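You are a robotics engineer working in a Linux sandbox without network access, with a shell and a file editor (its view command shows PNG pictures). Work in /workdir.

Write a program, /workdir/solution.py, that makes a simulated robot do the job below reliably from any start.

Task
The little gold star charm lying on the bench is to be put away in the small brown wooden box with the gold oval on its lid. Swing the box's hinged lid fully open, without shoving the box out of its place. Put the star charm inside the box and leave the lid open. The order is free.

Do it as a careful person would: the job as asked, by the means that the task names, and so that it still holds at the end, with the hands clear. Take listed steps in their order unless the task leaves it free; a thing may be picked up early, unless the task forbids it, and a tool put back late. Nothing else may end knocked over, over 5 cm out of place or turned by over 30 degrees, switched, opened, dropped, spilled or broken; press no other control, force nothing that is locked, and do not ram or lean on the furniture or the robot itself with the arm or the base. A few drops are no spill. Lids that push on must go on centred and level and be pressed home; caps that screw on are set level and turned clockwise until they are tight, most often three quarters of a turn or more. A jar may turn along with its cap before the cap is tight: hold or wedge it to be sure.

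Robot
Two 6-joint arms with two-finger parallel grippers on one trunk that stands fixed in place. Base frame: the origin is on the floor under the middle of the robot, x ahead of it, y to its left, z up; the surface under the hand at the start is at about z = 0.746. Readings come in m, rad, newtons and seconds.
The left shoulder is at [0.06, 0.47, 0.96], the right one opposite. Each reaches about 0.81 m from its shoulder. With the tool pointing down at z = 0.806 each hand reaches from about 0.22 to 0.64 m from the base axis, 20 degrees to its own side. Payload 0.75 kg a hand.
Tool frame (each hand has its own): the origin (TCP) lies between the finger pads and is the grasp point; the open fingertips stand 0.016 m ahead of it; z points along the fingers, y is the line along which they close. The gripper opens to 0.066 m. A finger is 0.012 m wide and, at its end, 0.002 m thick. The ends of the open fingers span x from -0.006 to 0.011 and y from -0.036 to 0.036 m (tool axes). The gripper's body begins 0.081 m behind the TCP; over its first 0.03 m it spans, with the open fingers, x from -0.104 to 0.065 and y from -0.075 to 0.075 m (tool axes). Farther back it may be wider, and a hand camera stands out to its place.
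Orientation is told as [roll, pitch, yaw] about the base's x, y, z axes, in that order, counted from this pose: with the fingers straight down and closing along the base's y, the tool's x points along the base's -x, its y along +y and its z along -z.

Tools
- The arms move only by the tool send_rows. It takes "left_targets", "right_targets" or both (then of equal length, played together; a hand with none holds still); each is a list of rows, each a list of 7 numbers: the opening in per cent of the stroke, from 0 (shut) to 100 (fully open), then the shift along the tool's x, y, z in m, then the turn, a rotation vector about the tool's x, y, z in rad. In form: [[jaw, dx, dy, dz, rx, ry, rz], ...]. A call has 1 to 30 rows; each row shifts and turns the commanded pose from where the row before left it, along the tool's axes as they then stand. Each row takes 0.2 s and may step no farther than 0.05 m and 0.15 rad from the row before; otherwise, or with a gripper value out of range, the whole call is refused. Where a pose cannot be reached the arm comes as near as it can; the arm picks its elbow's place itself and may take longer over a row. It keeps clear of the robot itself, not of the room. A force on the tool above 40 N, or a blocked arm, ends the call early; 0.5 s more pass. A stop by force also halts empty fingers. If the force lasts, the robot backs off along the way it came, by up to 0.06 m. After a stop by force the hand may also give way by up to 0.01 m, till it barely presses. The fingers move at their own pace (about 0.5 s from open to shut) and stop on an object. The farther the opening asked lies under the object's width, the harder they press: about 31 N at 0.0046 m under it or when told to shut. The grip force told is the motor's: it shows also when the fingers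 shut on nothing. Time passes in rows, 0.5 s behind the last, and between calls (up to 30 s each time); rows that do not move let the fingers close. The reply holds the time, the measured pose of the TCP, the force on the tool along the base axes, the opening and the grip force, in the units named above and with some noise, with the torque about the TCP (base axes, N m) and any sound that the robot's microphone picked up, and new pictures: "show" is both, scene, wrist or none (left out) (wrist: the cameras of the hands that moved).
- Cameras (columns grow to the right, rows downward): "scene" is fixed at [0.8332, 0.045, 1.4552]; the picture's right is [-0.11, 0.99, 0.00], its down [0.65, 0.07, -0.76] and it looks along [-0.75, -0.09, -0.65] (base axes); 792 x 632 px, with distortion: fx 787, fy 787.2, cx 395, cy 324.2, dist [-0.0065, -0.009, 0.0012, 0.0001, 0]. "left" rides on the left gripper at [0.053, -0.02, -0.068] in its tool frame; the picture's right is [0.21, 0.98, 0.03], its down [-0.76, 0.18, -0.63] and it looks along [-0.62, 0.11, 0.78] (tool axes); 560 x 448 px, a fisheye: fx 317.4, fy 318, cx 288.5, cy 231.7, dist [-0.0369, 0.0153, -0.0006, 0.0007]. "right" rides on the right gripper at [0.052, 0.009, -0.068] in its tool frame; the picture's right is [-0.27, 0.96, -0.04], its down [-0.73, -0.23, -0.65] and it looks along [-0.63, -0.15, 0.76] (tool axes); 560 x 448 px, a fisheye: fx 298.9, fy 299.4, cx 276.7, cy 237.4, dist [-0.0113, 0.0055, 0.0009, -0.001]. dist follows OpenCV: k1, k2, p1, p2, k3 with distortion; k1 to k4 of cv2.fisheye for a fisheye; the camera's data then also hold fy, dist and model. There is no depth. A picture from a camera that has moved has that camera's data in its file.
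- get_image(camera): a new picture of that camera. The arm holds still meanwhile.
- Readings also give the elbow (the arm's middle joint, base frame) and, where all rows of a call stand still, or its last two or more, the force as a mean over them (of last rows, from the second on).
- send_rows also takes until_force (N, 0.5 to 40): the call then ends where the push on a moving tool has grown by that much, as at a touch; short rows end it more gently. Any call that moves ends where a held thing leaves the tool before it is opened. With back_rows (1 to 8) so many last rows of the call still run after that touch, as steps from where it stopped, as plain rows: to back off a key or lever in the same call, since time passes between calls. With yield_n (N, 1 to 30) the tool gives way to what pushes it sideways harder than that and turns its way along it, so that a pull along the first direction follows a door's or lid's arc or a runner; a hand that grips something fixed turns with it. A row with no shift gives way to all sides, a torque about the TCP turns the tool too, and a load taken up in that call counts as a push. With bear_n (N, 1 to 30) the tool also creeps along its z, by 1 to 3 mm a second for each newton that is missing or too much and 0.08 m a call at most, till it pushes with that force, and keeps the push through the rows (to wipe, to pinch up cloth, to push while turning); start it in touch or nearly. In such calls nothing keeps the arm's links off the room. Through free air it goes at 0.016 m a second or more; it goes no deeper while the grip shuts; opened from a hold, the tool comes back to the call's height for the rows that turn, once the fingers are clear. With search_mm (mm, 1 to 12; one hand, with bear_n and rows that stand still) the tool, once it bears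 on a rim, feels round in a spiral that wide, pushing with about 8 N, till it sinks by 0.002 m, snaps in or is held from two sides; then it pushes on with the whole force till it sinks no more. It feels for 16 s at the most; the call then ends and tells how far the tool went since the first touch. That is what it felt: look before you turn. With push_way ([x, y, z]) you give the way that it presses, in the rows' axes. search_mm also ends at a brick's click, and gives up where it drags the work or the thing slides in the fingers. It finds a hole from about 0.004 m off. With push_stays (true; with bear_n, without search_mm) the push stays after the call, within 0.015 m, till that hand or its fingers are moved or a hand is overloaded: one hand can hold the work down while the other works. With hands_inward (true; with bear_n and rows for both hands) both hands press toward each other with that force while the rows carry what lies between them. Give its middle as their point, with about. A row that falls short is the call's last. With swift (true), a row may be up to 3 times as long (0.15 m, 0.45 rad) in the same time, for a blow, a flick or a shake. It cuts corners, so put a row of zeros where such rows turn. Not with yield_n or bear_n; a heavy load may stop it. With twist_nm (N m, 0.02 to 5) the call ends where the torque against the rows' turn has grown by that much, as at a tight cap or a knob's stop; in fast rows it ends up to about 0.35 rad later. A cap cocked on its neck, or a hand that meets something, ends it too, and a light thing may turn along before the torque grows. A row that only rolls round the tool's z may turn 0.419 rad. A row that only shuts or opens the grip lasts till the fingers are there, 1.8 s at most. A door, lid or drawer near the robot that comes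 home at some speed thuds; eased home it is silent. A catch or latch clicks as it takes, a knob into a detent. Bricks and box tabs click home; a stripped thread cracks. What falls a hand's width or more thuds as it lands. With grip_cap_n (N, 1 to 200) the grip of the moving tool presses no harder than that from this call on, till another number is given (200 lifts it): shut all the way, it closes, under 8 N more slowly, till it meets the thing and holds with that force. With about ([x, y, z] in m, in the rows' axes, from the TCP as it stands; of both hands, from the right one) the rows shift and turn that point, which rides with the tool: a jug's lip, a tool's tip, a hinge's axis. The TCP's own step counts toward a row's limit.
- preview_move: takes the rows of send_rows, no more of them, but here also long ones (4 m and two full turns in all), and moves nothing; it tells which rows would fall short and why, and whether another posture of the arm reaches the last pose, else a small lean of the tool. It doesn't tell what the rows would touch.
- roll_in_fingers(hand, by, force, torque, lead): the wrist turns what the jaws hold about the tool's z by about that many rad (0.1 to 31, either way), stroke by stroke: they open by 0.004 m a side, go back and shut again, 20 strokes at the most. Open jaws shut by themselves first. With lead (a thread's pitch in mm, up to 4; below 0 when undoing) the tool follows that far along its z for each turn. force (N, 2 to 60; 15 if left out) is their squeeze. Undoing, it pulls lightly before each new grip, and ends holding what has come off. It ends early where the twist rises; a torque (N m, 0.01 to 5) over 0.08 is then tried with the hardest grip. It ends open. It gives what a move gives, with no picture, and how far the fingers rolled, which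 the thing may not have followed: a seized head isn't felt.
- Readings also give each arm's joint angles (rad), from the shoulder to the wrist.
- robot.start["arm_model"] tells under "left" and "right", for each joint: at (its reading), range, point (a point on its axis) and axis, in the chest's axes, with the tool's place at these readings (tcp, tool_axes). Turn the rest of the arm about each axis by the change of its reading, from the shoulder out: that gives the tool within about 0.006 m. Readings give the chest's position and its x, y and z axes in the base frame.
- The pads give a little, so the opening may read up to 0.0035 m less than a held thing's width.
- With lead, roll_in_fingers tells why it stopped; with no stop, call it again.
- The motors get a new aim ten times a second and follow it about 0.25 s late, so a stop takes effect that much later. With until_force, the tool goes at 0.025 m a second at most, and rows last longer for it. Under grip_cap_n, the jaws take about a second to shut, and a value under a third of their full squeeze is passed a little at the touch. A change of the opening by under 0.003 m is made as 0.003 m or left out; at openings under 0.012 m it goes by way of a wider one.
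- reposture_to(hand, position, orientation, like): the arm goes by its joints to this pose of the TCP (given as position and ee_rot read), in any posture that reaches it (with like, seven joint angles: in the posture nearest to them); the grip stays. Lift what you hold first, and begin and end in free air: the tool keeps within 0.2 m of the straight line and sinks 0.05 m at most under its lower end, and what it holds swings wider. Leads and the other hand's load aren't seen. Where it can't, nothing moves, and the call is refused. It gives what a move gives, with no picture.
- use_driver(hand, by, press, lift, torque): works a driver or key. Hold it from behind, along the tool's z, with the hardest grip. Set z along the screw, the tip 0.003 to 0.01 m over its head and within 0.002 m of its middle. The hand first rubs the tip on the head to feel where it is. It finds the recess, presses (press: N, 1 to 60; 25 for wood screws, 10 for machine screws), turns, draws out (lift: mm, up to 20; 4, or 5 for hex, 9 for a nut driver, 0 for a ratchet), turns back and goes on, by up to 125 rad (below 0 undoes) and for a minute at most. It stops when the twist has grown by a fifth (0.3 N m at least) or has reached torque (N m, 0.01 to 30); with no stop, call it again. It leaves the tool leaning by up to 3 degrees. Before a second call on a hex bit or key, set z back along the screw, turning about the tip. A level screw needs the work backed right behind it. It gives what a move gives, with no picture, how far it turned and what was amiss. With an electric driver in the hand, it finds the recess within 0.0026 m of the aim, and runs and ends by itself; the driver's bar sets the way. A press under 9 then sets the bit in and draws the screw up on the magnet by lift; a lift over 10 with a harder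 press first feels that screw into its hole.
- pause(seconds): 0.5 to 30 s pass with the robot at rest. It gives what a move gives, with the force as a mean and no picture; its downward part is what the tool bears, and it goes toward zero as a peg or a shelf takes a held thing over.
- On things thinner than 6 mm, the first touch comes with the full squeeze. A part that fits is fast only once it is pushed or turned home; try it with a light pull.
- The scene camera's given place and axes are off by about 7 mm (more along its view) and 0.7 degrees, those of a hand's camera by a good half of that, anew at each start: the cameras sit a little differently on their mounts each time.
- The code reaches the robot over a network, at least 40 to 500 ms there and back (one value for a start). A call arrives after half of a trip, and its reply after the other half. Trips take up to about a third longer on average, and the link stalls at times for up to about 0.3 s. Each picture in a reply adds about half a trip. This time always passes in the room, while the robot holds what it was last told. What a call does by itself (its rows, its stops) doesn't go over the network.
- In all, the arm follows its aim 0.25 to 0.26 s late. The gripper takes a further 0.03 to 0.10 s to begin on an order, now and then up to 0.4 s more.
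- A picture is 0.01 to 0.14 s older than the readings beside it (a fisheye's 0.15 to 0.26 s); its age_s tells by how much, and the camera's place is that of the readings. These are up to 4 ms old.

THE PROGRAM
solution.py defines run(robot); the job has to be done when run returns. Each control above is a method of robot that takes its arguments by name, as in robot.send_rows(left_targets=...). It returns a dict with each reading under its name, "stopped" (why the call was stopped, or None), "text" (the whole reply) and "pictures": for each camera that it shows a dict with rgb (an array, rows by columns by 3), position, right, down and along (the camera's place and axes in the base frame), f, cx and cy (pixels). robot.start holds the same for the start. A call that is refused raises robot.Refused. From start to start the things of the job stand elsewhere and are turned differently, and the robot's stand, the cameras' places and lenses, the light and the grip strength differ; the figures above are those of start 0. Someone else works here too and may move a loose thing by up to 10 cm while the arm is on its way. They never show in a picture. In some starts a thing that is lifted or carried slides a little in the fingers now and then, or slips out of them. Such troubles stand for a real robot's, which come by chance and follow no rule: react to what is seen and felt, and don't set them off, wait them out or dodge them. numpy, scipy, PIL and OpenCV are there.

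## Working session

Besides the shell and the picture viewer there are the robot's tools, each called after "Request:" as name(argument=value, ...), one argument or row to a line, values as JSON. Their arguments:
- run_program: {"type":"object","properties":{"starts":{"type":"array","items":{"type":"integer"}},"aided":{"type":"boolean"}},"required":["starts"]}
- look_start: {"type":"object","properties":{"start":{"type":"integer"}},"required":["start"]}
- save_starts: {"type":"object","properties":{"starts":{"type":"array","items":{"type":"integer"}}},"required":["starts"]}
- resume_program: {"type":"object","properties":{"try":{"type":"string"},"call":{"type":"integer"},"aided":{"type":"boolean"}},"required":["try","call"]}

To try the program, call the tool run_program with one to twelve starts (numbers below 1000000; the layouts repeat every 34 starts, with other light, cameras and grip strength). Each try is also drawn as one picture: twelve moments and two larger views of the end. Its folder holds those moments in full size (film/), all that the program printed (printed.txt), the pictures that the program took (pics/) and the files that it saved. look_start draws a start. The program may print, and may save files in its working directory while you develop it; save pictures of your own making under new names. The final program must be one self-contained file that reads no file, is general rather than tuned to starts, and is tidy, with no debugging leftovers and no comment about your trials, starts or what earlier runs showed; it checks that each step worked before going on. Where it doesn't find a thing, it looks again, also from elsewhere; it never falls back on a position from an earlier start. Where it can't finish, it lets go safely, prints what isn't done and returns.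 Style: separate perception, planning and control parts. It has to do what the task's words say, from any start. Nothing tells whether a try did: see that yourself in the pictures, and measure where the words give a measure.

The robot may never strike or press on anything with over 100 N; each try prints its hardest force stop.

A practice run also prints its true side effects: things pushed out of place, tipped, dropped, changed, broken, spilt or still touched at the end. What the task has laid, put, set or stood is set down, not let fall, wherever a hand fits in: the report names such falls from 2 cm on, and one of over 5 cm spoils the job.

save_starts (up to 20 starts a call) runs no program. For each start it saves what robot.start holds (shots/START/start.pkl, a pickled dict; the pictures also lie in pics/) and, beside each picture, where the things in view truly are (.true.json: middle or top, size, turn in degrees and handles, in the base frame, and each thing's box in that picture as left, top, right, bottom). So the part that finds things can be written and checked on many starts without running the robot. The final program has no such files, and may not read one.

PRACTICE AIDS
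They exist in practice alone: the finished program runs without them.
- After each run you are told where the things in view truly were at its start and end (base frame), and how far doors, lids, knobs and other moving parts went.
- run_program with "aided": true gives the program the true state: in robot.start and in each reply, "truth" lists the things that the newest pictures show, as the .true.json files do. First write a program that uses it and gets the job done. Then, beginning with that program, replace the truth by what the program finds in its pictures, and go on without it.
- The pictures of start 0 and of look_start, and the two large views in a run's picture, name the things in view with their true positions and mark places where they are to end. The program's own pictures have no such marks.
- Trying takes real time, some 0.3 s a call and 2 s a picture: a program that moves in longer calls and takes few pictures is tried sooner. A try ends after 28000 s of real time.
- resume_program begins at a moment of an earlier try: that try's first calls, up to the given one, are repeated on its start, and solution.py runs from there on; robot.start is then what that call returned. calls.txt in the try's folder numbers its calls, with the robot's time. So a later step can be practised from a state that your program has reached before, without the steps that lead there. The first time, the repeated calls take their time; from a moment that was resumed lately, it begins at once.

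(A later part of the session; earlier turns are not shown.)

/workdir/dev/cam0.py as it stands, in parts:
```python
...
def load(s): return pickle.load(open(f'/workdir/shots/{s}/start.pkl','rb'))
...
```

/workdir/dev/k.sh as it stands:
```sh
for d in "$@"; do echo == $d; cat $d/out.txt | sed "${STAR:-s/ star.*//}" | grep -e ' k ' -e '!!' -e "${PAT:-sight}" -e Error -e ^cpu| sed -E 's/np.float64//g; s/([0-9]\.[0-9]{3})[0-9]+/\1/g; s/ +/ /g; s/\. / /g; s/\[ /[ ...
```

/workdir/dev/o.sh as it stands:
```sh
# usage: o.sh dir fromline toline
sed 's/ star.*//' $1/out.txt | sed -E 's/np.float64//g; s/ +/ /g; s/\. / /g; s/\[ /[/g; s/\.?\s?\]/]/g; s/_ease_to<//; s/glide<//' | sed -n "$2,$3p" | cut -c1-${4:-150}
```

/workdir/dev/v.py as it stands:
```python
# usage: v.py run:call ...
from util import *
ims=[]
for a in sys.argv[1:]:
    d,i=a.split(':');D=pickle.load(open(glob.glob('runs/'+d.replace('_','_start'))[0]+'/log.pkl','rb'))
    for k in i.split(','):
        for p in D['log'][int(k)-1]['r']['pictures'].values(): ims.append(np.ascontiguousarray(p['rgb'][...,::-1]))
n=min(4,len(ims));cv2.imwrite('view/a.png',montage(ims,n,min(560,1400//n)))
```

Request:
run_program(
  starts=[2,3,6,10,14,17],
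  aided=true,
)

```text
start 2: the program ran to its end; ended at 856 s after 417 calls; force stops 0; side effects: none; picture: runs/036_start2/film.png
truly, at the start (base frame, m): music box lid middle [0.349, -0.005, 0.819], turned to -0.0 degrees (shut 0.0, open 100.0); star charm middle [0.335, -0.085, 0.754], turned -44.0 degrees; music box middle [0.349, -0.004, 0.782], turned -38.0 degrees; music box crank middle [0.324, -0.064, 0.781], turned to 0.5 degrees (shut 0.0, open 360.0); brush washer key middle [0.503, -0.152, 0.779], slid to -0.0 (shut 0.0, open 0.002); ring middle [0.506, 0.121, 0.758], turned -90.0 degrees; nail drill bit middle [0.493, 0.186, 0.763], turned to 0.0 degrees (shut 0.0, open 360.0); bangle middle [0.524, 0.062, 0.76], turned -90.0 degrees; ring dish middle [0.524, 0.08, 0.757], turned -90.0 degrees; nail drill switch middle [0.481, 0.277, 0.781], slid to 0.0 (shut 0.0, open 0.008); ring middle [0.544, 0.12, 0.759], turned -90.0 degrees; make-up brush middle [0.517, -0.087, 0.761], turned -5.0 degrees; nail drill middle [0.481, 0.273, 0.764], turned -83.0 degrees; make-up brush middle [0.52, -0.057, 0.761], turned -5.0 degrees; brush washer mat middle [0.565, -0.18, 0.785], turned to -0.0 degrees (shut 0.0, open 360.0); make-up brush middle [0.522, -0.027, 0.761], turned -5.0 degrees
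truly, at the end (base frame, m): music box lid middle [0.365, -0.03, 0.819], turned to -0.0 degrees (shut 0.0, open 100.0); star charm middle [0.335, -0.085, 0.754], turned -44.0 degrees; music box middle [0.365, -0.03, 0.782], turned -51.0 degrees; bag sealer arm middle [0.326, -0.565, 0.818], turned to -0.0 degrees (shut 0.0, open 18.0); packing board middle [0.248, -0.556, 0.801], turned -95.0 degrees; loose nail tip middle [0.482, 0.413, 0.754], turned 30.0 degrees; water jug middle [0.514, -0.319, 0.814], turned -157.0 degrees; tin of wax middle [0.524, -0.414, 0.768], turned -95.0 degrees; bag sealer middle [0.324, -0.582, 0.777], turned -95.0 degrees; emery board middle [0.49, 0.512, 0.753], turned -92.0 degrees; gel brush pot middle [0.571, 0.425, 0.794], turned -95.0 degrees; loose nail tip middle [0.516, 0.4, 0.754], turned -75.0 degrees; nail drill switch middle [0.481, 0.277, 0.781], slid to 0.0 (shut 0.0, open 0.008); nail polish cap middle [0.589, 0.348, 0.806], turned -119.0 degrees; loose nail tip middle [0.542, 0.466, 0.754], turned -40.0 degrees; emery board middle [0.525, 0.526, 0.753], turned 78.0 degrees
truly, parts that move: music box lid turns from 0 (shut) to 100 (open) degrees: -0 at the start, -0 to -0 on the way, -0 at the end; music box crank turns from 0 (shut) to 360 (open) degrees: 0.5 at the start, 0.5 to 18.7 on the way, 18.7 at the end; brush washer key slides from 0 (shut) to 2 (open) mm: -0 at the start, -0 to -0 on the way, -0 at the end; nail drill bit turns from 0 (shut) to 360 (open) degrees: 0 at the start, 0 to 0 on the way, 0 at the end; nail drill switch slides from 0 (shut) to 8 (open) mm: 0 at the start, 0 to 0 on the way, 0 at the end; brush washer mat turns from 0 (shut) to 360 (open) degrees: -0 at the start, -0 to -0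 on the way, -0 at the end; ultrasonic cleaner key slides from 0 (shut) to 2 (open) mm: -0 at the start, -0 to -0 on the way, -0 at the end; bag sealer arm turns from 0 (shut) to 18 (open) degrees: -0 at the start, -0 to -0 on the way, -0 at the end
Setback: the fingers have missed the box.
Setback: the fingers have missed the box.
Setback: the fingers have missed the box.
Setback: the fingers have missed the box.
Setback: the fingers have missed the box.
Setback: the fingers have missed the box.
Setback: the fingers have missed the box.
Setback: the fingers have missed the box.
Setback: the fingers have missed the box.
Setback: the fingers have missed the box.
Setback: the fingers have missed the box.
Setback: the fingers have missed the box.
Setback: the fingers have missed the box.
Setback: the fingers have missed the box.
Not done: the lid is not fully open and the star is not in the box.

start 3: the program ran to its end; ended at 303 s after 168 calls; force stops 0; side effects: none; picture: runs/036_start3/film.png
truly, at the start (base frame, m): music box lid middle [0.303, 0.152, 0.822], turned to -0.0 degrees (shut 0.0, open 100.0); star charm middle [0.348, -0.269, 0.757], turned 166.0 degrees; music box middle [0.303, 0.152, 0.785], turned 179.0 degrees; music box crank middle [0.287, 0.214, 0.784], turned to 0.5 degrees (shut 0.0, open 360.0); brush washer key middle [0.46, -0.222, 0.782], slid to -0.0 (shut 0.0, open 0.002); nail drill switch middle [0.454, 0.29, 0.784], slid to 0.0 (shut 0.0, open 0.008); nail drill middle [0.456, 0.287, 0.767], turned -52.0 degrees; nail polish cap middle [0.554, 0.239, 0.809], turned -56.0 degrees; brush washer mat middle [0.528, -0.227, 0.788], turned to -0.0 degrees (shut 0.0, open 360.0); brush washer middle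 [0.514, -0.226, 0.793], turned -94.0 degrees; gel brush middle [0.579, 0.373, 0.834], turned -94.0 degrees; make-up brush middle [0.537, -0.097, 0.764], turned -4.0 degrees; make-up brush middle [0.54, -0.056, 0.764], turned 9.0 degrees; make-up brush middle [0.535, -0.127, 0.764], turned -4.0 degrees; bangle middle [0.545, 0.033, 0.763], turned -85.0 degrees; nail drill bit middle [0.511, 0.218, 0.765], turned to 0.0 degrees (shut 0.0, open 360.0)
truly, at the end (base frame, m): music box lid middle [0.303, 0.096, 0.86], turned to 99.8 degrees (shut 0.0, open 100.0); star charm middle [0.332, 0.133, 0.788], turned 90.0 degrees; music box middle [0.302, 0.15, 0.785], turned -180.0 degrees; water jug middle [0.501, -0.374, 0.817], turned -114.0 degrees; bag sealer arm middle [0.351, -0.608, 0.821], turned to -0.0 degrees (shut 0.0, open 18.0); gel brush middle [0.579, 0.373, 0.834], turned -94.0 degrees; nail drill switch middle [0.454, 0.29, 0.784], slid to 0.0 (shut 0.0, open 0.008); emery board middle [0.498, 0.472, 0.756], turned -91.0 degrees; tin of wax middle [0.547, -0.454, 0.771], turned -94.0 degrees; nail drill middle [0.456, 0.287, 0.767], turned -52.0 degrees; tin of wax middle [0.542, -0.529, 0.771], turned -94.0 degrees; gel brush pot middle [0.58, 0.386, 0.797], turned -94.0 degrees; emery board middle [0.533, 0.486, 0.756], turned 79.0 degrees; packing board middle [0.273, -0.6, 0.766], turned -94.0 degrees; loose nail tip middle [0.526, 0.36, 0.757], turned -74.0 degrees; bag sealer middle [0.35, -0.626, 0.78], turned -94.0 degrees
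truly, parts that move: music box lid turns from 0 (shut) to 100 (open) degrees: -0 at the start, -0 to 100 on the way, 99.8 at the end; music box crank turns from 0 (shut) to 360 (open) degrees: 0.5 at the start, 0.5 to 29.9 on the way, 29.9 at the end; brush washer key slides from 0 (shut) to 2 (open) mm: -0 at the start, -0 to -0 on the way, -0 at the end; nail drill switch slides from 0 (shut) to 8 (open) mm: 0 at the start, 0 to 0 on the way, 0 at the end; brush washer mat turns from 0 (shut) to 360 (open) degrees: -0 at the start, -0 to -0 on the way, -0 at the end; nail drill bit turns from 0 (shut) to 360 (open) degrees: 0 at the start, 0 to 0 on the way, 0 at the end; bag sealer arm turns from 0 (shut) to 18 (open) degrees: -0 at the start, -0 to -0 on the way, -0 at the end; music box swan turns from 0 (shut) to 360 (open) degrees: -0.1 at the start, -0.2 to 108.7 on the way, 108.7 at the end
Setback: the right hand was stopped: stopped in row 11 (right hand): the held thing left the tool; the commanded pose is now the measured one.
The lid is open and the star lies in the box.

start 6: the program ran to its end; ended at 98 s after 51 calls; force stops 0; side effects: none; picture: runs/036_start6/film.png
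truly, at the start (base frame, m): music box lid middle [0.317, 0.182, 0.815], turned to -0.0 degrees (shut 0.0, open 100.0); star charm middle [0.424, -0.153, 0.75], turned -70.0 degrees; music box middle [0.317, 0.182, 0.778], turned 45.0 degrees; gel brush middle [0.58, 0.464, 0.827], turned -90.0 degrees; nail drill switch middle [0.487, 0.31, 0.777], slid to 0.0 (shut 0.0, open 0.008); gel brush middle [0.58, 0.491, 0.827], turned -90.0 degrees; nail drill middle [0.486, 0.307, 0.76], turned -116.0 degrees; loose nail tip middle [0.435, 0.493, 0.75], turned 1.0 degrees; nail polish cap middle [0.606, 0.403, 0.802], turned -114.0 degrees; nail polish cap middle [0.606, 0.367, 0.802], turned -87.0 degrees; music box crank middle [0.373, 0.15, 0.777], turned to 0.5 degrees (shut 0.0, open 360.0); loose nail tip middle [0.503, 0.462, 0.75], turned -80.0 degrees; gel brush pot middle [0.58, 0.478, 0.79], turned -90.0 degrees; nail drill bit middle [0.447, 0.228, 0.759], turned to 0.0 degrees (shut 0.0, open 360.0); nail polish bottle middle [0.606, 0.403, 0.771], turned -114.0 degrees; emery board middle [0.492, 0.557, 0.749], turned -87.0 degrees
truly, at the end (base frame, m): music box lid middle [0.317, 0.182, 0.817], turned to 2.6 degrees (shut 0.0, open 100.0); star charm middle [0.424, -0.153, 0.75], turned -70.0 degrees; music box middle [0.317, 0.182, 0.778], turned 46.0 degrees; bag sealer arm middle [0.429, -0.531, 0.814], turned to -0.0 degrees (shut 0.0, open 18.0); packing board middle [0.351, -0.529, 0.759], turned -89.0 degrees; loose nail tip middle [0.435, 0.493, 0.75], turned 1.0 degrees; bag sealer middle [0.429, -0.549, 0.773], turned -90.0 degrees; nail drill switch middle [0.487, 0.31, 0.777], slid to 0.0 (shut 0.0, open 0.008); nail drill middle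 [0.486, 0.307, 0.76], turned -116.0 degrees; gel brush pot middle [0.58, 0.478, 0.79], turned -90.0 degrees; nail polish cap middle [0.606, 0.403, 0.802], turned -114.0 degrees; nail polish cap middle [0.606, 0.367, 0.802], turned -87.0 degrees; water jug middle [0.56, -0.286, 0.81], turned -110.0 degrees; nail drill bit middle [0.447, 0.228, 0.759], turned to 0.0 degrees (shut 0.0, open 360.0); nail polish cap middle [0.603, 0.303, 0.802], turned -91.0 degrees; nail polish bottle middle [0.606, 0.403, 0.771], turned -114.0 degrees
truly, parts that move: music box lid turns from 0 (shut) to 100 (open) degrees: -0 at the start, -0 to 2.6 on the way, 2.6 at the end; nail drill switch slides from 0 (shut) to 8 (open) mm: 0 at the start, 0 to 0 on the way, 0 at the end; music box crank turns from 0 (shut) to 360 (open) degrees: 0.5 at the start, 0.5 to 1.3 on the way, 1.3 at the end; nail drill bit turns from 0 (shut) to 360 (open) degrees: 0 at the start, 0 to 0 on the way, 0 at the end; bag sealer arm turns from 0 (shut) to 18 (open) degrees: -0 at the start, -0 to -0 on the way, -0 at the end; brush washer key slides from 0 (shut) to 2 (open) mm: -0 at the start, -0 to -0 on the way, -0 at the end
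Setback: the right hand finds no free way.
Setback: the right hand finds no free way.
Setback: the right hand finds no free way.
Setback: the right hand finds no free way.
Setback: the right hand finds no free way.
Setback: the right hand finds no free way.
Setback: the right hand finds no free way.
Setback: the right hand finds no free way.
Setback: the right hand finds no free way.
Setback: the right hand finds no free way.
Setback: the right hand finds no free way.
Setback: the right hand finds no free way.
Setback: the right hand finds no free way.
Setback: the right hand finds no free way.
Not done: the lid is not fully open and the star is not in the box.

start 10: the program ran to its end; ended at 1121 s after 541 calls; force stops 7, the hardest at 40 N; side effects: none; picture: runs/036_start10/film.png
truly, at the start (base frame, m): music box lid middle [0.368, 0.142, 0.822], turned to -0.0 degrees (shut 0.0, open 100.0); star charm middle [0.377, -0.09, 0.757], turned 3.0 degrees; music box middle [0.368, 0.142, 0.785], turned -67.0 degrees; music box crank middle [0.317, 0.102, 0.784], turned to 0.5 degrees (shut 0.0, open 360.0); brush washer key middle [0.466, -0.205, 0.782], slid to -0.0 (shut 0.0, open 0.002); make-up brush middle [0.512, -0.038, 0.764], turned 2.0 degrees; make-up brush middle [0.532, -0.074, 0.764], turned 1.0 degrees; bangle middle [0.54, 0.054, 0.763], turned -89.0 degrees; make-up brush middle [0.532, -0.104, 0.764], turned 1.0 degrees; ring dish middle [0.539, 0.071, 0.76], turned -89.0 degrees; brush washer mat middle [0.534, -0.204, 0.787], turned to -0.0 degrees (shut 0.0, open 360.0); brush washer middle [0.52, -0.204, 0.792], turned -89.0 degrees; nail drill switch middle [0.437, 0.296, 0.784], slid to 0.0 (shut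 0.0, open 0.008); nail polish cap middle [0.51, 0.323, 0.809], turned -39.0 degrees; nail polish cap middle [0.53, 0.234, 0.809], turned -33.0 degrees; nail drill middle [0.439, 0.292, 0.767], turned -66.0 degrees
truly, at the end (base frame, m): music box lid middle [0.411, 0.16, 0.859], turned to 99.5 degrees (shut 0.0, open 100.0); music box middle [0.363, 0.138, 0.785], turned -65.0 degrees; gel brush middle [0.534, 0.425, 0.834], turned -89.0 degrees; gel brush middle [0.535, 0.398, 0.834], turned -89.0 degrees; bag sealer arm middle [0.389, -0.598, 0.82], turned to -0.0 degrees (shut 0.0, open 18.0); nail polish cap middle [0.51, 0.323, 0.809], turned -39.0 degrees; gel brush pot middle [0.534, 0.411, 0.796], turned -89.0 degrees; water jug middle [0.519, -0.353, 0.816], turned -109.0 degrees; nail polish cap middle [0.561, 0.337, 0.809], turned -114.0 degrees; loose nail tip middle [0.483, 0.38, 0.756], turned -69.0 degrees; nail drill middle [0.439, 0.292, 0.767], turned -66.0 degrees; loose nail tip middle [0.502, 0.449, 0.756], turned -34.0 degrees; packing board middle [0.311, -0.597, 0.766], turned -89.0 degrees; nail polish bottle middle [0.51, 0.323, 0.777], turned -39.0 degrees; loose nail tip middle [0.509, 0.526, 0.756], turned 11.0 degrees; bag sealer middle [0.39, -0.616, 0.78], turned -89.0 degrees
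truly, parts that move: music box lid turns from 0 (shut) to 100 (open) degrees: -0 at the start, -0 to 99.5 on the way, 99.5 at the end; music box crank turns from 0 (shut) to 360 (open) degrees: 0.5 at the start, 0.4 to 1.9 on the way, 1.9 at the end; brush washer key slides from 0 (shut) to 2 (open) mm: -0 at the start, -0 to -0 on the way, -0 at the end; brush washer mat turns from 0 (shut) to 360 (open) degrees: -0 at the start, -0 to -0 on the way, -0 at the end; nail drill switch slides from 0 (shut) to 8 (open) mm: 0 at the start, 0 to 0 on the way, 0 at the end; bag sealer arm turns from 0 (shut) to 18 (open) degrees: -0 at the start, -0 to -0 on the way, -0 at the end; nail drill bit turns from 0 (shut) to 360 (open) degrees: 0 at the start, 0 to 0 on the way, 0 at the end; music box swan turns from 0 (shut) to 360 (open) degrees: -0.1 at the start, -0.1 to 2.8 on the way, 2.8 at the end
Setback: the right hand was stopped: stopped in row 4 (right hand): the force on the tool passed its limit at 40 N (the readings are from after the stop); the commanded pose is now the measured one.
Setback: the lid's catch has not let go.
Setback: the lid's catch has not let go.
Setback: the box is not in sight.
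Setback: the left hand was stopped: stopped in row 6 (left hand): the held thing left the tool; the commanded pose is now the measured one.
Setback: the left hand was stopped: stopped in row 8 (left hand): the held thing left the tool; the commanded pose is now the measured one.
Setback: the left hand was stopped: stopped in row 18 (left hand): the held thing left the tool; the commanded pose is now the measured one.
Setback: the star is nowhere to be seen.
Setback: the star is nowhere to be seen.
Setback: the star is nowhere to be seen.
Setback: the star is nowhere to be seen.
Setback: the star is nowhere to be seen.
Setback: the star is nowhere to be seen.
Setback: the star is nowhere to be seen.
Not done: the star is not in the box.

start 14: the program ran to its end; ended at 32 s after 10 calls; force stops 0; side effects: none; picture: runs/036_start14/film.png
truly, at the start (base frame, m): music box lid middle [0.422, 0.0, 0.811], turned to -0.0 degrees (shut 0.0, open 100.0); star charm middle [0.314, -0.091, 0.746], turned -92.0 degrees; music box middle [0.422, 0.0, 0.774], turned 134.0 degrees; music box crank middle [0.455, 0.055, 0.773], turned to 0.5 degrees (shut 0.0, open 360.0); brush washer key middle [0.561, -0.152, 0.771], slid to -0.0 (shut 0.0, open 0.002); nail drill bit middle [0.45, 0.205, 0.754], turned to 0.0 degrees (shut 0.0, open 360.0); nail drill switch middle [0.448, 0.296, 0.773], slid to 0.0 (shut 0.0, open 0.008); nail drill middle [0.448, 0.293, 0.756], turned -89.0 degrees; brush washer mat middle [0.616, -0.193, 0.776], turned to -0.0 degrees (shut 0.0, open 360.0); brush washer middle [0.604, -0.184, 0.781], turned -126.0 degrees; water jug middle [0.575, -0.339, 0.806], turned -109.0 degrees; bangle middle [0.526, 0.068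, 0.751], turned -126.0 degrees; ring middle [0.545, 0.125, 0.75], turned -126.0 degrees; make-up brush middle [0.585, -0.06, 0.753], turned 1.0 degrees; ring dish middle [0.536, 0.081, 0.749], turned -126.0 degrees; make-up brush middle [0.598, -0.1, 0.753], turned -10.0 degrees
truly, at the end (base frame, m): music box lid middle [0.422, 0.0, 0.811], turned to -0.0 degrees (shut 0.0, open 100.0); star charm middle [0.314, -0.091, 0.746], turned -92.0 degrees; music box middle [0.422, 0.0, 0.774], turned 134.0 degrees; bag sealer arm middle [0.448, -0.586, 0.809], turned to -0.0 degrees (shut 0.0, open 18.0); packing board middle [0.37, -0.586, 0.793], turned -88.0 degrees; gel brush middle [0.583, 0.438, 0.823], turned -89.0 degrees; gel brush middle [0.583, 0.412, 0.823], turned -89.0 degrees; nail drill switch middle [0.448, 0.296, 0.773], slid to 0.0 (shut 0.0, open 0.008); nail drill middle [0.448, 0.293, 0.756], turned -89.0 degrees; water jug middle [0.575, -0.339, 0.806], turned -109.0 degrees; gel brush pot middle [0.583, 0.425, 0.786], turned -89.0 degrees; bag sealer middle [0.448, -0.604, 0.769], turned -89.0 degrees; loose nail tip middle [0.532, 0.394, 0.745], turned -69.0 degrees; emery board middle [0.527, 0.519, 0.745], turned -96.0 degrees; loose nail tip middle [0.55, 0.462, 0.745], turned -34.0 degrees; nail polish cap middle [0.61, 0.351, 0.798], turned -113.0 degrees
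truly, parts that move: music box lid turns from 0 (shut) to 100 (open) degrees: -0 at the start, -0 to -0 on the way, -0 at the end; music box crank turns from 0 (shut) to 360 (open) degrees: 0.5 at the start, 0.5 to 0.5 on the way, 0.5 at the end; brush washer key slides from 0 (shut) to 2 (open) mm: -0 at the start, -0 to -0 on the way, -0 at the end; nail drill bit turns from 0 (shut) to 360 (open) degrees: 0 at the start, 0 to 0 on the way, 0 at the end; nail drill switch slides from 0 (shut) to 8 (open) mm: 0 at the start, 0 to 0 on the way, 0 at the end; brush washer mat turns from 0 (shut) to 360 (open) degrees: -0 at the start, -0 to -0 on the way, -0 at the end; bag sealer arm turns from 0 (shut) to 18 (open) degrees: -0 at the start, -0 to -0 on the way, -0 at the end; ultrasonic cleaner key slides from 0 (shut) to 2 (open) mm: -0 at the start, -0 to -0 on the way, -0 at the end
Setback: the hands cannot both reach the box.
Setback: the hands cannot both reach the box.
Setback: the hands cannot both reach the box.
Setback: the hands cannot both reach the box.
Setback: the hands cannot both reach the box.
Setback: the hands cannot both reach the box.
Setback: the hands cannot both reach the box.
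Setback: the hands cannot both reach the box.
Setback: the hands cannot both reach the box.
Setback: the hands cannot both reach the box.
Setback: the hands cannot both reach the box.
Setback: the hands cannot both reach the box.
Setback: the hands cannot both reach the box.
Setback: the hands cannot both reach the box.
Not done: the lid is not fully open and the star is not in the box.

start 17: the program ran to its end; ended at 272 s after 153 calls; force stops 0; side effects: none; picture: runs/036_start17/film.png
truly, at the start (base frame, m): music box lid middle [0.311, 0.096, 0.816], turned to -0.0 degrees (shut 0.0, open 100.0); star charm middle [0.322, -0.056, 0.751], turned 149.0 degrees; music box middle [0.311, 0.096, 0.779], turned 52.0 degrees; brush washer key middle [0.444, -0.182, 0.776], slid to -0.0 (shut 0.0, open 0.002); music box crank middle [0.37, 0.071, 0.778], turned to 0.5 degrees (shut 0.0, open 360.0); brush washer mat middle [0.512, -0.177, 0.781], turned to -0.0 degrees (shut 0.0, open 360.0); brush washer middle [0.498, -0.178, 0.786], turned -86.0 degrees; nail polish cap middle [0.479, 0.3, 0.803], turned -52.0 degrees; nail drill switch middle [0.394, 0.271, 0.777], slid to 0.0 (shut 0.0, open 0.008); make-up brush middle [0.468, -0.01, 0.758], turned 10.0 degrees; gel brush middle [0.478, 0.424, 0.827], turned -86.0 degrees; make-up brush middle [0.504, -0.077, 0.758], turned 4.0 degrees; make-up brush middle [0.502, -0.047, 0.758], turned 4.0 degrees; nail polish cap middle [0.51, 0.328, 0.803], turned -83.0 degrees; nail drill middle [0.395, 0.267, 0.76], turned -67.0 degrees; gel brush middle [0.476, 0.451, 0.827], turned -86.0 degrees
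truly, at the end (base frame, m): music box lid middle [0.269, 0.132, 0.853], turned to 99.6 degrees (shut 0.0, open 100.0); star charm middle [0.279, 0.089, 0.779], turned -111.0 degrees; music box middle [0.311, 0.099, 0.779], turned 53.0 degrees; gel brush middle [0.476, 0.451, 0.827], turned -86.0 degrees; gel brush middle [0.478, 0.424, 0.827], turned -86.0 degrees; bag sealer arm middle [0.391, -0.579, 0.814], turned to -0.0 degrees (shut 0.0, open 18.0); gel brush pot middle [0.477, 0.437, 0.79], turned -86.0 degrees; nail polish cap middle [0.507, 0.364, 0.803], turned -110.0 degrees; nail polish cap middle [0.479, 0.3, 0.803], turned -52.0 degrees; nail polish cap middle [0.51, 0.328, 0.803], turned -83.0 degrees; loose nail tip middle [0.391, 0.411, 0.75], turned 39.0 degrees; loose nail tip middle [0.427, 0.403, 0.75], turned -66.0 degrees; loose nail tip middle [0.442, 0.473, 0.75], turned -31.0 degrees; emery board middle [0.383, 0.51, 0.75], turned -83.0 degrees; water jug middle [0.506, -0.326, 0.81], turned -106.0 degrees; emery board middle [0.416, 0.528, 0.75], turned -93.0 degrees
truly, parts that move: music box lid turns from 0 (shut) to 100 (open) degrees: -0 at the start, -0 to 99.6 on the way, 99.6 at the end; brush washer key slides from 0 (shut) to 2 (open) mm: -0 at the start, -0 to -0 on the way, -0 at the end; music box crank turns from 0 (shut) to 360 (open) degrees: 0.5 at the start, 0.5 to 1 on the way, 1 at the end; brush washer mat turns from 0 (shut) to 360 (open) degrees: -0 at the start, -0 to -0 on the way, -0 at the end; nail drill switch slides from 0 (shut) to 8 (open) mm: 0 at the start, 0 to 0 on the way, 0 at the end; bag sealer arm turns from 0 (shut) to 18 (open) degrees: -0 at the start, -0 to -0 on the way, -0 at the end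; nail drill bit turns from 0 (shut) to 360 (open) degrees: 0 at the start, 0 to 0 on the way, 0 at the end; music box swan turns from 0 (shut) to 360 (open) degrees: -0 at the start, -0 to -0 on the way, -0 at the end
Setback: the star is not in sight.
The lid is open and the star lies in the box.
```

```bash
cd /workdir && bash dev/o.sh runs/036_start2 22 50 130; echo; STAR='s/ lid.*star/ star/' PAT=xxx bash dev/k.sh runs/036_start10 | grep -v refind_star | head -48 | cut -c1-110; STAR='s/ lid.*star/ star/' PAT=xxx bash dev/k.sh runs/036_start3 | grep -v -e refind_star -e tab_h | cut -c1-110; grep -o 'star \[.*' runs/036_start10/out.txt | uniq | tail -3
```

```text
 sight 27 left 0.82 [5.6 1.2 -6.9] [0.4 -0.3 2.2] lid 0.0 box [352.2 -0.6 754.5] 52.6 lid -0.0 box [0.349, -0.004, 0.782] -38.0 t0
28 l settle<<lambda> at [369.6 52.7 832.3] miss [-0 -0.9 0.9] w 66.1 F [2 -3 6] lid -0.0 box [0.349, -0.004, 0.782] -38.0 t0
 sight 29 left 0.83 [-0 -0.6 -0.1] [0.5 -0.3 0.1] lid 0.0 box [352.2 -1.5 754.5] 52.6 lid -0.0 box [0.349, -0.004, 0.782] -38.0 t0
30 l unlatch<open_lid at [365.4 54.4 800.2] miss [0.2 -1.6 1.7] w 66.1 F [3 -3 5] lid -0.0 box [0.349, -0.004, 0.782] -38.0 t0
 sight 31 left 0.79 [-0.1 -0.4 1] [0.4 -0.5 -0.1] lid 0.1 box [351.7 -2.1 755] 52.5 lid -0.0 box [0.349, -0.004, 0.782] -38.0 t0
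 k tab_height 32 822.1 w 66.1 tq 0.4 Fz 5 lid -0.0 box [0.349, -0.004, 0.782] -38.0 t0
33 l take_straddle<unlatch at [354.8 53.6 796.2] miss [-0.5 1.1 0.3] w 66.1 F [15 -16 -6] lid -0.0 box [0.349, -0.004, 0.782] -38.
34 l set_jaws<take_straddle<unlatch at [353.8 53.7 796.3] w 55.1 F [10 -12 -6] lid -0.0 box [0.35, -0.006, 0.782] -39.0 t0
 sight 35 left 0.82 [1 -1.3 -0] [0.5 -0.4 -1] lid 0.1 box [352.3 -3.8 754.9] 51.9 lid -0.0 box [0.35, -0.006, 0.782] -39.0 t0
 !! Setback 35 the fingers have missed the box
36 l set_jaws<unlatch<open_lid at [353.5 53.4 796.4] w 66.1 F [12 -12 -6] lid -0.0 box [0.35, -0.006, 0.782] -39.0 t0
37 l unlatch<open_lid at [368.7 66.8 798.5] miss [-0.5 0.5 -2.4] w 66.1 F [-13 12 2] lid -0.0 box [0.35, -0.006, 0.782] -39.0 t0
38 r relax<unlatch at [371.4 -57.1 840.1] w 0.0 F [-3 -7 -2] lid -0.0 box [0.35, -0.006, 0.782] -39.0 t0
39 r unlatch<open_lid at [369.4 -57.2 868.4] miss [-2 -0.1 -1.7] w 0.0 F [-2 -1 -9] lid -0.0 box [0.35, -0.006, 0.782] -39.0 t0
40 l recover at [378.2 73.9 843.5] miss [-1.1 1.6 -3.5] w 66.1 F [0 -1 -8] lid -0.0 box [0.35, -0.006, 0.782] -39.0 t0
 k plan_unlatch 40 Straddle(hand='left', camera_side=-1, wall=1) 
41 l travel<travel<park at [367.8 442.2 1040.8] miss [-2.2 2.3 0.9] w 66.1 F [15 -2 4] lid -0.0 box [0.35, -0.006, 0.782] -39.0 t0
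42 r travel<travel<home_in at [368.2 -61.1 875.8] miss [-1.1 1 -2] w 0.0 F [-13 -12 -1] lid -0.0 box [0.35, -0.006, 0.782] -39.0 t
43 r limber<home_in<unlatch at [365.1 -50.6 889] miss [-0.8 0.9 -1.7] w 0.0 F [-2 -2 -9] lid -0.0 box [0.35, -0.006, 0.782] -39.0 
44 r limber<home_in<unlatch at [371.2 -53.3 890.3] miss [-1.5 0.3 -0.9] w 0.0 F [-13 -13 -2] lid -0.0 box [0.35, -0.006, 0.782] -3
45 r limber<home_in<unlatch at [370.3 -58.1 878.7] miss [-0.9 -0.1 0.3] w 0.0 F [3 4 7] lid -0.0 box [0.35, -0.006, 0.782] -39.0 t
46 r limber<home_in<unlatch at [368.5 -61.9 877.6] miss [0.3 -0.8 1.8] w 0.0 F [14 13 -2] lid -0.0 box [0.35, -0.006, 0.782] -39.0
 sight 47 right 0.86 [-0.4 -0.4 -2.1] [0.1 0.2 -0.2] lid 0.0 box [352.5 -3.9 754.7] 51.8 lid -0.0 box [0.35, -0.006, 0.782] -39.0 
48 r settle<<lambda> at [369.7 -61.1 839] miss [0.4 1.2 -0.6] w 0.0 F [4 3 6] lid -0.0 box [0.35, -0.006, 0.782] -39.0 t0
 sight 49 right 0.84 [-0.2 0.6 0.6] [0 0.3 0] lid 0.0 box [352.8 -3.5 754.7] 51.9 lid -0.0 box [0.35, -0.006, 0.782] -39.0 t0
50 l travel<travel<home_in at [369.9 51.5 846.4] miss [-1 1.1 -4.2] w 66.1 F [-12 16 1] lid -0.0 box [0.35, -0.006, 0.782] -39.0 t
51 l limber<home_in<unlatch at [377.6 53.5 852.8] miss [-1.5 0.2 -6.4] w 66.1 F [-0 -0 -8] lid -0.0 box [0.35, -0.006, 0.782] -39.
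52 l limber<home_in<unlatch at [372.9 46.4 861.1] miss [-1 0.1 -0.2] w 66.1 F [-15 17 -0] lid -0.0 box [0.35, -0.006, 0.782] -39.0
53 l limber<home_in<unlatch at [372.4 49.6 848.6] miss [1.8 -0.7 2] w 66.1 F [-2 3 3] lid -0.0 box [0.35, -0.006, 0.782] -39.0 t0

== runs/036_start10
 k plan_unlatch 9 Straddle('right',cs=1,wall=1) 
 k tab_height 30 819.4 w 65.9 tq .2 Fz 4 star [.377,-0.09,.757] t0 
 !! 35 stopped in row 5 (right hand): the force on the tool passed [] None
 !! 36 stopped in row 4 (right hand): the force on the tool passed [] None
 !! 37 stopped in row 6 (right hand): the force on the tool passed [] None
 !! 38 stopped in row 4 (right hand): the force on the tool passed [] None
 !! Setback 38 the right hand was stopped: stopped in row 4 (right hand): the force on the tool passed its lim
 !! 40 stopped in row 8 (right hand): the force on the tool passed [] None
 k plan_unlatch 44 Straddle('left',cs=1,wall=-1) 
 k tab_height 67 820.8 w 65.9 tq -0.4 Fz 6 star [.377,-0.09,.757] t0 
 k tab_height 77 820.2 w 64.8 tq -1.0 Fz 0 star [.377,-0.09,.757] t0 
 k tab_height 80 821.2 w 65.6 tq -0.9 Fz 1 star [.377,-0.09,.757] t0 
 k tab_height 82 823.4 w 66.2 tq -1.9 Fz -6 star [.377,-0.09,.757] t0 
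 k tab_height 90 822.0 w 65.9 tq .3 Fz 2 star [.377,-0.09,.757] t0 
 !! Setback 91 the lid's catch has not let go
 k plan_unlatch 91 Straddle('right',cs=1,wall=1) 
 k tab_height 113 821.7 w 65.6 tq .2 Fz 6 star [.377,-0.09,.757] t0 
 k tab_height 123 822.2 w 64.0 tq .4 Fz -1 star [.377,-0.09,.757] t0 
 k tab_height 126 822.4 w 64.8 tq 1.1 Fz -0 star [.377,-0.09,.757] t0 
 k tab_height 128 823.8 w 65.6 tq 1.3 Fz -1 star [.377,-0.09,.757] t0 
 k tab_height 130 821.2 w 66.2 tq 2.3 Fz -2 star [.377,-0.09,.757] t0 
 k tab_height 138 820.7 w 65.9 tq .1 Fz -5 star [.377,-0.09,.757] t0 
 !! Setback 139 the lid's catch has not let go
 k plan_unlatch 139 Straddle('right',cs=1,wall=1) 
 !! 152 stopped in row 2 (right hand): the force on the tool passed [] None
 !! 155 stopped in row 3 (right hand): the force on the tool passed [] None
 !! Setback 157 the box is not in sight
 k plan_stroke 164 Stroke('left',cs=1,slant=0,lean=(0.45),begin=(0.141),end=(0.948)) 
 k plan_stroke 178 Stroke('left',cs=1,slant=0,lean=(0.45),begin=(0.961),end=(1.755)) 
 k star_in_box 194 None 
 k locate_star 197 [389.3 -81.3 756.1] 1.30 
 k plan_grip 197 Grip('left',corner=0,lean=(-0.450)) 
 !! 228 stopped in row 6 (left hand): the held thing left the tool; [] None
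 !! Setback 228 the left hand was stopped: stopped in row 6 (left hand): the held thing left the tool; the com
 k star_in_box 231 None 
 k locate_star 234 [371.3 -58.7 756.1] 1.32 
 k plan_grip 234 Grip('left',corner=1,lean=(-0.300)) cpu2
 !! 264 stopped in row 8 (left hand): the held thing left the tool; [] None
 !! Setback 264 the left hand was stopped: stopped in row 8 (left hand): the held thing left the tool; the com
 k star_in_box 267 None 
 k locate_star 270 [361.3 -54.7 756.2] 1.30 
 k plan_grip 270 Grip('left',corner=0,lean=(-0.300)) cpu2
 k pick_star 300 w 24.3 cpu2
 !! 301 stopped in row 18 (left hand): the held thing left the tool; [] None
 !! Setback 301 the left hand was stopped: stopped in row 18 (left hand): the held thing left the tool; the co
 k star_in_box 304 None 
 !! Setback 336 the star is nowhere to be seen
== runs/036_start3
 k plan_unlatch 10 Straddle('left',cs=-1,wall=-1) 
 k plan_stroke 50 Stroke('left',cs=1,slant=0,lean=(0.325),begin=(0.042),end=(0.899)) 
 k plan_stroke 66 Stroke('left',cs=1,slant=0,lean=(0.575),begin=(0.865),end=(1.755)) 
 k star_in_box 82 None 
 k locate_star 85 [332 -281.3 753.8] 1.18 
 k plan_grip 85 Grip('right',corner=4,lean=(0.150)) cpu2
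 k pick_star 102 w 24.4 cpu2
 k plan_relay 102 Star(middle=array([.3,-0 ,.8]),yaw=(3.926),score=0.0) 
 !! 109 stopped in row 11 (right hand): the held thing left the tool [] None
 !! Setback 109 the right hand was stopped: stopped in row 11 (right hand): the held thing left the tool; the 
 k star_in_box 112 None 
 k locate_star 115 [304 -44 753.1] 1.27 
 k plan_grip 115 Grip('left',corner=9,lean=(-0.150)) 
 k pick_star 152 w 24.4 cpu2
 k star_in_box 167 [-12.5 -30.7 33] 1.12 
 k locate_star 167 None 
cpu 17.7
star [0.351, -0.064, 0.757] t0
star [0.328, -0.045, 0.87] t1
star [0.357, 0.188, 0.795] t90
```

```bash
cd /workdir && cat dev/tw.py; python dev/tw.py runs/036_start10 68 92;  python dev/tw.py runs/036_start10 114 158; python dev/v.py 036_2:31,35 036_10:70,157; python - <<'E'
import pickle
D=pickle.load(open('/workdir/runs/036_start3/log.pkl','rb'));o=None
for i,e in enumerate(D['log']):
    T={x['name']:x for x in e['r'].get('truth') or []}
    v=[T[n]['now'] for n in ('music box crank','music box swan') if n in T]
    if v and (o is None or abs(v[0]-o[0])>1): print(i+1,e['tag'],v);o=v
E
```

```text
from util import *
D=pickle.load(open(sys.argv[1]+'/log.pkl','rb'));L=D['log'];box=tbox(things(D['start']));p0=None;A=box.pose.axes
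lo,hi=(int(sys.argv[2]),int(sys.argv[3])) if len(sys.argv)>2 else (0,999)
I=lambda v:' '.join('%d'%x for x in np.round(v));F=lambda v:' '.join('%.1f'%x for x in v)
h=None
for i,e in enumerate(L):
    if 'take_straddle' in e['tag'] and 'set_jaws' in e['tag']: h=e['h'];p0=Pose(*e['pose'])
    if 'home_in' in e['tag'] or 'park' in e['tag']: h=None
    if h and 'left_force' in e['r'] and lo<=i+1<=hi:
        r=e['r'];o=other_hand(h);T=things(r);P=Pose(*e['pose']) if e.get('h')==h else None
        b=T.get('music box');bs=f"box {I((np.array(b['centre'])-box.pose.origin-0.031*UP)@A*1e3)} {b['yaw']:.0f} t{b['tilt']}" if b else ''
        print(i+1,e['tag'].replace('_play<','').replace('_ease_to<','')[:6],f"w{r[h+'_width']*1e3:.1f} g{r[h+'_grasp_force']:.0f}",f"p {F((P.origin-p0.origin)@A*1e3)} r {F(np.degrees(rotvec_of(P.axes@p0.axes.T)@A))}" if P else '-','F',I(r[h+'_force']@A),'T %.1f'%(r[h+'_wrist_torque']@A[:,0]),'H',I(r[o+'_force']@A),'lid',T.get('music box lid',{}).get('now'),bs,'STOP' if r['stopped'] else '')
70 set_ja w65.3 g8 p 0.0 0.0 0.0 r 0.0 0.0 0.0 F 0 16 0 T -0.3 H -6 -1 5 lid -0.0 box 2 2 0 -65 t0 
72 glide< w65.3 g7 - F 0 14 -1 T -0.3 H -26 -11 -9 lid -0.0 box 2 2 0 -65 t0 
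73 glide< w65.3 g7 - F 1 15 -1 T -0.3 H 21 10 8 lid -0.0 box 2 2 0 -65 t0 
74 bear_d w65.3 g8 - F 0 15 -2 T -0.4 H 2 1 16 lid 0.0 box 2 2 0 -65 t0 
75 bear_d w65.3 g7 - F 1 15 -1 T -0.3 H 5 2 20 lid 0.0 box 2 2 0 -65 t0 
76 set_ja w64.8 g30 p -0.4 -0.4 -0.1 r 0.0 0.1 -0.0 F 0 17 0 T -1.0 H 5 2 19 lid 0.1 box 2 2 0 -65 t0 
78 urge<t w65.1 g30 p -0.6 -0.0 0.1 r 0.8 0.3 -0.2 F 2 12 -1 T -1.3 H 5 3 21 lid 0.4 box 2 2 0 -65 t0 
79 urge<t w65.6 g31 p 0.4 3.6 1.0 r 3.0 0.1 0.8 F 2 6 1 T -0.9 H 5 2 22 lid 2.0 box 3 4 0 -65 t0 
81 urge<t w66.2 g31 p 0.3 3.9 2.1 r 5.2 0.3 0.8 F 2 14 -6 T -1.8 H 5 3 22 lid 3.5 box 3 4 0 -65 t0 
83 urge<t w66.4 g31 p 0.8 3.8 3.1 r 7.1 0.3 -0.4 F 3 10 0 T -3.9 H 0 1 20 lid 4.7 box 4 5 0 -66 t0 
84 set_ja w66.7 g2 p 0.8 4.0 3.2 r 7.2 0.4 -0.5 F 1 1 -3 T -2.8 H -1 2 20 lid 4.8 box 4 5 0 -66 t0 
85 urge<t w66.4 g1 p 4.8 5.9 4.0 r 6.7 1.3 5.5 F 1 -5 -1 T -1.0 H 1 2 20 lid 4.6 box 6 3 0 -61 t1 
86 set_ja w66.4 g1 p 4.8 6.0 3.9 r 6.7 1.3 5.7 F 0 -5 0 T -1.1 H 1 1 20 lid 4.6 box 6 3 0 -61 t0 
87 glide< w65.9 g0 p 20.9 7.0 9.6 r 0.1 0.1 7.1 F -1 -14 1 T 0.3 H 0 2 20 lid 2.4 box 6 3 0 -62 t0 
88 relax< w65.9 g0 - F 0 -14 2 T 0.3 H -15 -8 -5 lid 2.6 box 6 3 0 -62 t0 
89 glide< w65.9 g0 - F 0 -13 2 T 0.3 H 3 0 -8 lid 2.6 box 6 3 0 -62 t0 
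91 glide< w65.9 g0 p 20.7 6.5 68.6 r -0.1 0.5 7.1 F 0 0 -8 T 0.3 H 2 1 -9 lid 2.6 box 6 3 0 -62 t0 
116 set_ja w64.8 g6 p 0.0 0.0 0.0 r 0.0 0.0 0.0 F -7 -7 -1 T -0.2 H -1 2 6 lid 2.5 box 6 3 0 -61 t0 
118 glide< w64.8 g6 - F -6 -7 -2 T -0.2 H 8 -7 3 lid 2.5 box 6 3 0 -61 t0 
119 glide< w64.8 g6 - F -6 -7 -1 T -0.1 H 0 1 8 lid 2.5 box 6 3 0 -61 t0 
120 bear_d w64.8 g6 - F -8 -8 -1 T 0.2 H 2 1 14 lid 2.6 box 6 3 0 -61 t0 
121 bear_d w64.5 g6 - F -8 -8 -2 T 0.4 H -1 0 24 lid 2.6 box 6 3 0 -61 t0 
122 set_ja w64.0 g30 p -0.1 0.1 0.7 r -0.1 0.0 -0.0 F -12 -13 -1 T 0.5 H -2 1 25 lid 2.6 box 6 3 0 -61 t0 
124 urge<t w64.5 g30 p -0.6 -0.2 1.6 r -1.0 -0.4 -0.1 F -17 -18 -1 T 1.0 H -2 1 25 lid 3.3 box 6 3 0 -61 t0 
125 urge<t w64.8 g31 p -2.5 -0.8 4.4 r -2.7 -0.5 -0.4 F -20 -18 0 T 1.2 H -3 2 24 lid 4.3 box 5 3 1 -61 t2 
127 urge<t w65.6 g31 p -2.3 -1.2 4.8 r -4.5 -0.5 -0.6 F -20 -17 -1 T 1.4 H -2 0 24 lid 5.6 box 5 3 1 -61 t1 
129 urge<t w66.2 g31 p -2.0 -1.4 5.1 r -6.3 -0.7 -0.7 F -22 -19 -2 T 2.3 H 0 1 25 lid 6.9 box 5 3 1 -61 t1 
131 urge<t w66.7 g31 p -1.5 -2.1 5.0 r -8.2 -0.7 -0.9 F -20 -19 -1 T 4.8 H -2 1 25 lid 8.2 box 6 3 0 -61 t0 
132 set_ja w66.7 g2 p -1.5 -2.2 5.2 r -8.3 -0.8 -0.9 F -14 -13 -1 T 4.7 H -1 1 25 lid 8.4 box 6 3 0 -61 t0 
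133 urge<t w66.4 g2 p 3.7 -7.6 5.5 r -7.7 0.3 -5.5 F 25 19 1 T 1.3 H -2 6 21 lid 8.1 box 8 1 0 -65 t0 
134 set_ja w66.4 g2 p 3.7 -7.6 5.5 r -7.7 0.3 -5.5 F 24 19 1 T 1.3 H -3 5 21 lid 8.1 box 8 1 0 -65 t0 
135 glide< w65.9 g0 p 21.2 -6.8 12.6 r 0.1 -0.0 -7.1 F -25 -27 -4 T 0.1 H -1 4 22 lid 8.4 box 8 1 0 -65 t0 
136 relax< w65.9 g0 - F -25 -28 -5 T 0.1 H 5 -4 -1 lid 8.4 box 8 1 0 -65 t0 
137 glide< w65.9 g0 - F -25 -28 -5 T 0.1 H 0 0 -10 lid 8.4 box 8 1 0 -65 t0 
139 glide< w65.9 g0 p 21.4 -7.6 73.7 r 0.0 -0.1 -7.0 F 4 2 -9 T -0.2 H 0 0 -9 lid 8.4 box 8 1 0 -65 t0 
1 overviews<locate_box<advance [0.5]
47 _ease_to<relax<unlatch [25.7]
64 set_jaws<swing_lid<open_lid [26.8, 92.7]
78 set_jaws<swing_lid<open_lid [29.9, 107.3]
103 travel<travel<lay_star_down [107.3]
104 travel<travel<lay_star_down [29.9, 107.3]
```

View /workdir/view/a.png

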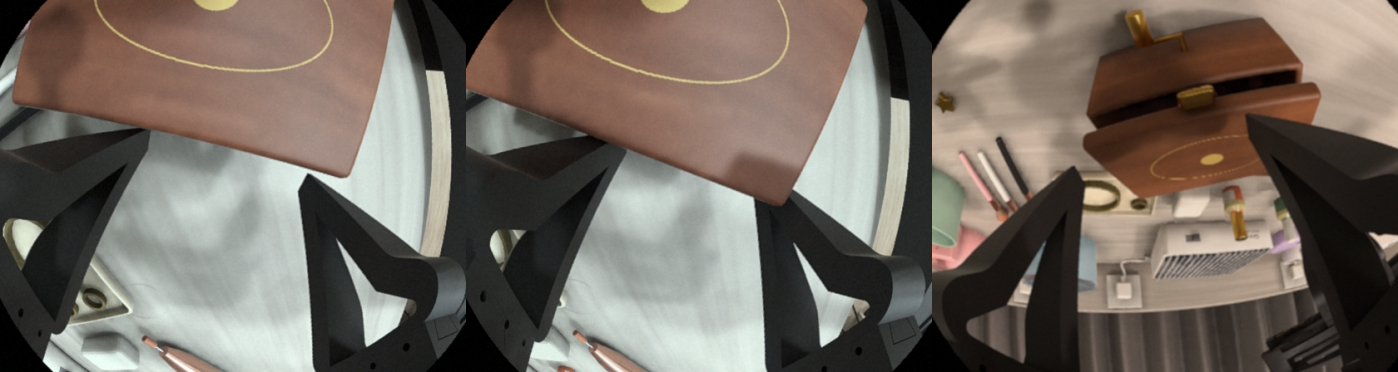

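```bash
cd /workdir && bash dev/k.sh runs/036_start2 | head -5; bash dev/k.sh runs/036_start10 | grep sight | sed -n 7,20p | cut -c1-100;  bash dev/k.sh runs/036_start3 | grep -e sight -e tab_h| sed -n 1,18p | cut -c1-100; python dev/v.py 036_10:61,67,107,113 036_2:5,9
```

```text
== runs/036_start2
 sight 6 right .91 [3 -13.3 1.2] [-2.1 .8 -0.1] lid .3 box [351.6 -1.3 752.5] -128.3 lid -0.0 box [.349,-0.004,.782] -38.0 t0
 sight 10 left .88 [-0.1 -4.2 -2.9] [-1.7 -1.1 -176.5] lid .5 box [358.2 -0.2 751] 54.9 lid -0.0 box [.349,-0.004,.782] -38.0 t0
 k plan_unlatch 10 Straddle('left',cs=-1,wall=1) 
 sight 18 right .85 [-8.2 -0.2 2.1] [-0.1 .1 -3.2] lid -0.0 box [350.5 -2.8 753.4] 52.2 lid -0.0 box [.349,-0.004,.782] -38.0 t0
 sight 29 right .79 [-0 -1 -0.2] [-0.5 -0.2 -0.3] lid .1 box [371.6 148.9 752.8] -156.2 lid -0.0 box
 sight 53 right .86 [-3.9 -4.5 -0.3] [-0.6 -0.2 3] lid .0 box [370.1 145.6 750.8] -154.3 lid .0 box 
 sight 55 right .86 [-0.3 -0.3 .7] [-0.4 -0.3 .4] lid -0.0 box [369.5 145.8 751.4] -154.0 lid .0 box
 sight 62 left .85 [-4.2 -9.6 2.6] [-0.8 .2 1.9] lid .0 box [365.1 144.3 752.4] -152.4 lid .0 box [.
 sight 64 left .82 [-0.6 .1 -0.3] [-0.6 .1 -0.6] lid .1 box [364.8 145.2 752.3] -153.0 lid .0 box [.
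 sight 66 left .75 [-0.4 -0.6 1] [-0.6 -0.1 -0.2] lid .1 box [364.4 145.5 752.5] -153.1 lid .0 box [
 sight 71 left .78 [0 .4 .2] [-0.2 0 .1] lid .1 box [364.5 146.1 752.6] -153.1 lid -0.0 box [.367,.1
 sight 100 left .77 [-8.7 -6.1 3.1] [-0.3 1.2 3.7] lid .0 box [361.4 142.9 751.8] -150.6 lid 2.6 box
 sight 102 left .76 [-0.2 1.3 .7] [.1 .8 1.1] lid .1 box [362.5 143.9 752.6] -150.0 lid 2.6 box [.36
 sight 108 right .7 [5.5 1.4 -1.5] [-0.8 .6 .5] lid .1 box [367.3 148 752.1] -149.4 lid 2.6 box [.36
 sight 110 right .66 [-0.2 -1 .3] [-0.6 .6 -0.7] lid .2 box [368 148.4 752.5] -150.0 lid 2.6 box [.3
 sight 112 right .71 [-1.7 -3 -0] [-0.5 .5 -0.8] lid .3 box [367.1 146.5 752.8] -150.6 lid 2.6 box [
 sight 117 right .68 [-0.4 .8 -0.9] [-0.1 -0.2 .1] lid .3 box [366.7 147.5 752.7] -150.5 lid 2.5 box
 sight 147 left .73 [-5.7 -4.5 3.5] [.2 .4 -2.8] lid .0 box [364.6 145.8 754.2] -152.3 lid 8.4 box [
 sight 6 left .88 [13.4 7.8 6.6] [-1.5 -1.2 -1.8] lid .3 box [297.6 151.8 749.6] 88.5 lid -0.0 box [
 sight 10 right .92 [-1 9.7 7.1] [2.5 1.1 -1.9] lid -0.2 box [296.5 150.4 749.7] 88.2 lid -0.0 box [
 sight 17 right .9 [-1.4 1.4 1] [-0.3 .5 .1] lid .0 box [296.9 152.1 749.7] 88.2 lid -0.0 box [.303,
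 sight 19 right .84 [-0.1 -0.6 .4] [-0.2 .3 .3] lid .0 box [297.5 152.1 750.2] 88.5 lid -0.0 box [.3
 sight 26 left .82 [-3 -0.5 .5] [.2 .1 -0.3] lid .0 box [295.7 151.8 751.3] 88.5 lid -0.0 box [.303,
 sight 28 left .85 [-0.5 -0.5 -0.4] [-0 .1 -0.1] lid .0 box [295.4 151.3 751.1] 88.4 lid -0.0 box [.
 sight 30 left .84 [-0.6 0 .6] [-0.2 .2 -0.1] lid .0 box [295.4 151.5 751.3] 88.2 lid -0.0 box [.303
 k tab_height 31 817.1 w 66.0 tq .3 Fz 7 lid -0.0 box [.303,.152,.785] 179.0 t0
 sight 34 left .85 [-0 -0.2 -0] [-0.2 .1 -0.2] lid -0.0 box [295.4 151.6 751.1] 88.1 lid .0 box [.30
 k tab_height 40 819.1 w 64.5 tq -0.2 Fz 4 lid -0.0 box [.303,.151,.786] 179.0 t2
 k tab_height 43 824.1 w 65.3 tq -1.0 Fz 3 lid 2.5 box [.301,.152,.787] -179.0 t2
 k tab_height 49 821.1 w 66.0 tq .3 Fz -7 lid 2.6 box [.301,.152,.785] -179.0 t0
 sight 58 left .85 [-1 -1.2 -1.4] [.3 -0.1 1.9] lid 3.6 box [296.4 148.5 751.1] 89.5 lid 2.6 box [.3
 sight 60 left .85 [0 -0.7 -1] [0 -0.1 .5] lid 4.1 box [296.3 147.8 750.7] 89.9 lid 2.6 box [.301,.1
 sight 66 left .86 [2.7 -1.1 1.7] [.1 -0.1 .1] lid 49.6 box [298.9 145.6 750.2] 90.1 lid 48.6 box [.
 sight 72 left .88 [-0.4 .6 -0.1] [.1 .1 -0.2] lid 49.6 box [298.9 145.9 750.4] 89.9 lid 48.6 box [.
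 sight 74 left .88 [-0.1 -0.1 .1] [.1 0 -0.1] lid 49.5 box [298.9 145.7 750.5] 89.8 lid 48.6 box [.3
 sight 80 left .88 [.6 1 -0.6] [.3 -0 .2] lid 100.3 box [299.1 146.1 750.6] 90.1 lid 99.8 box [.302,
```

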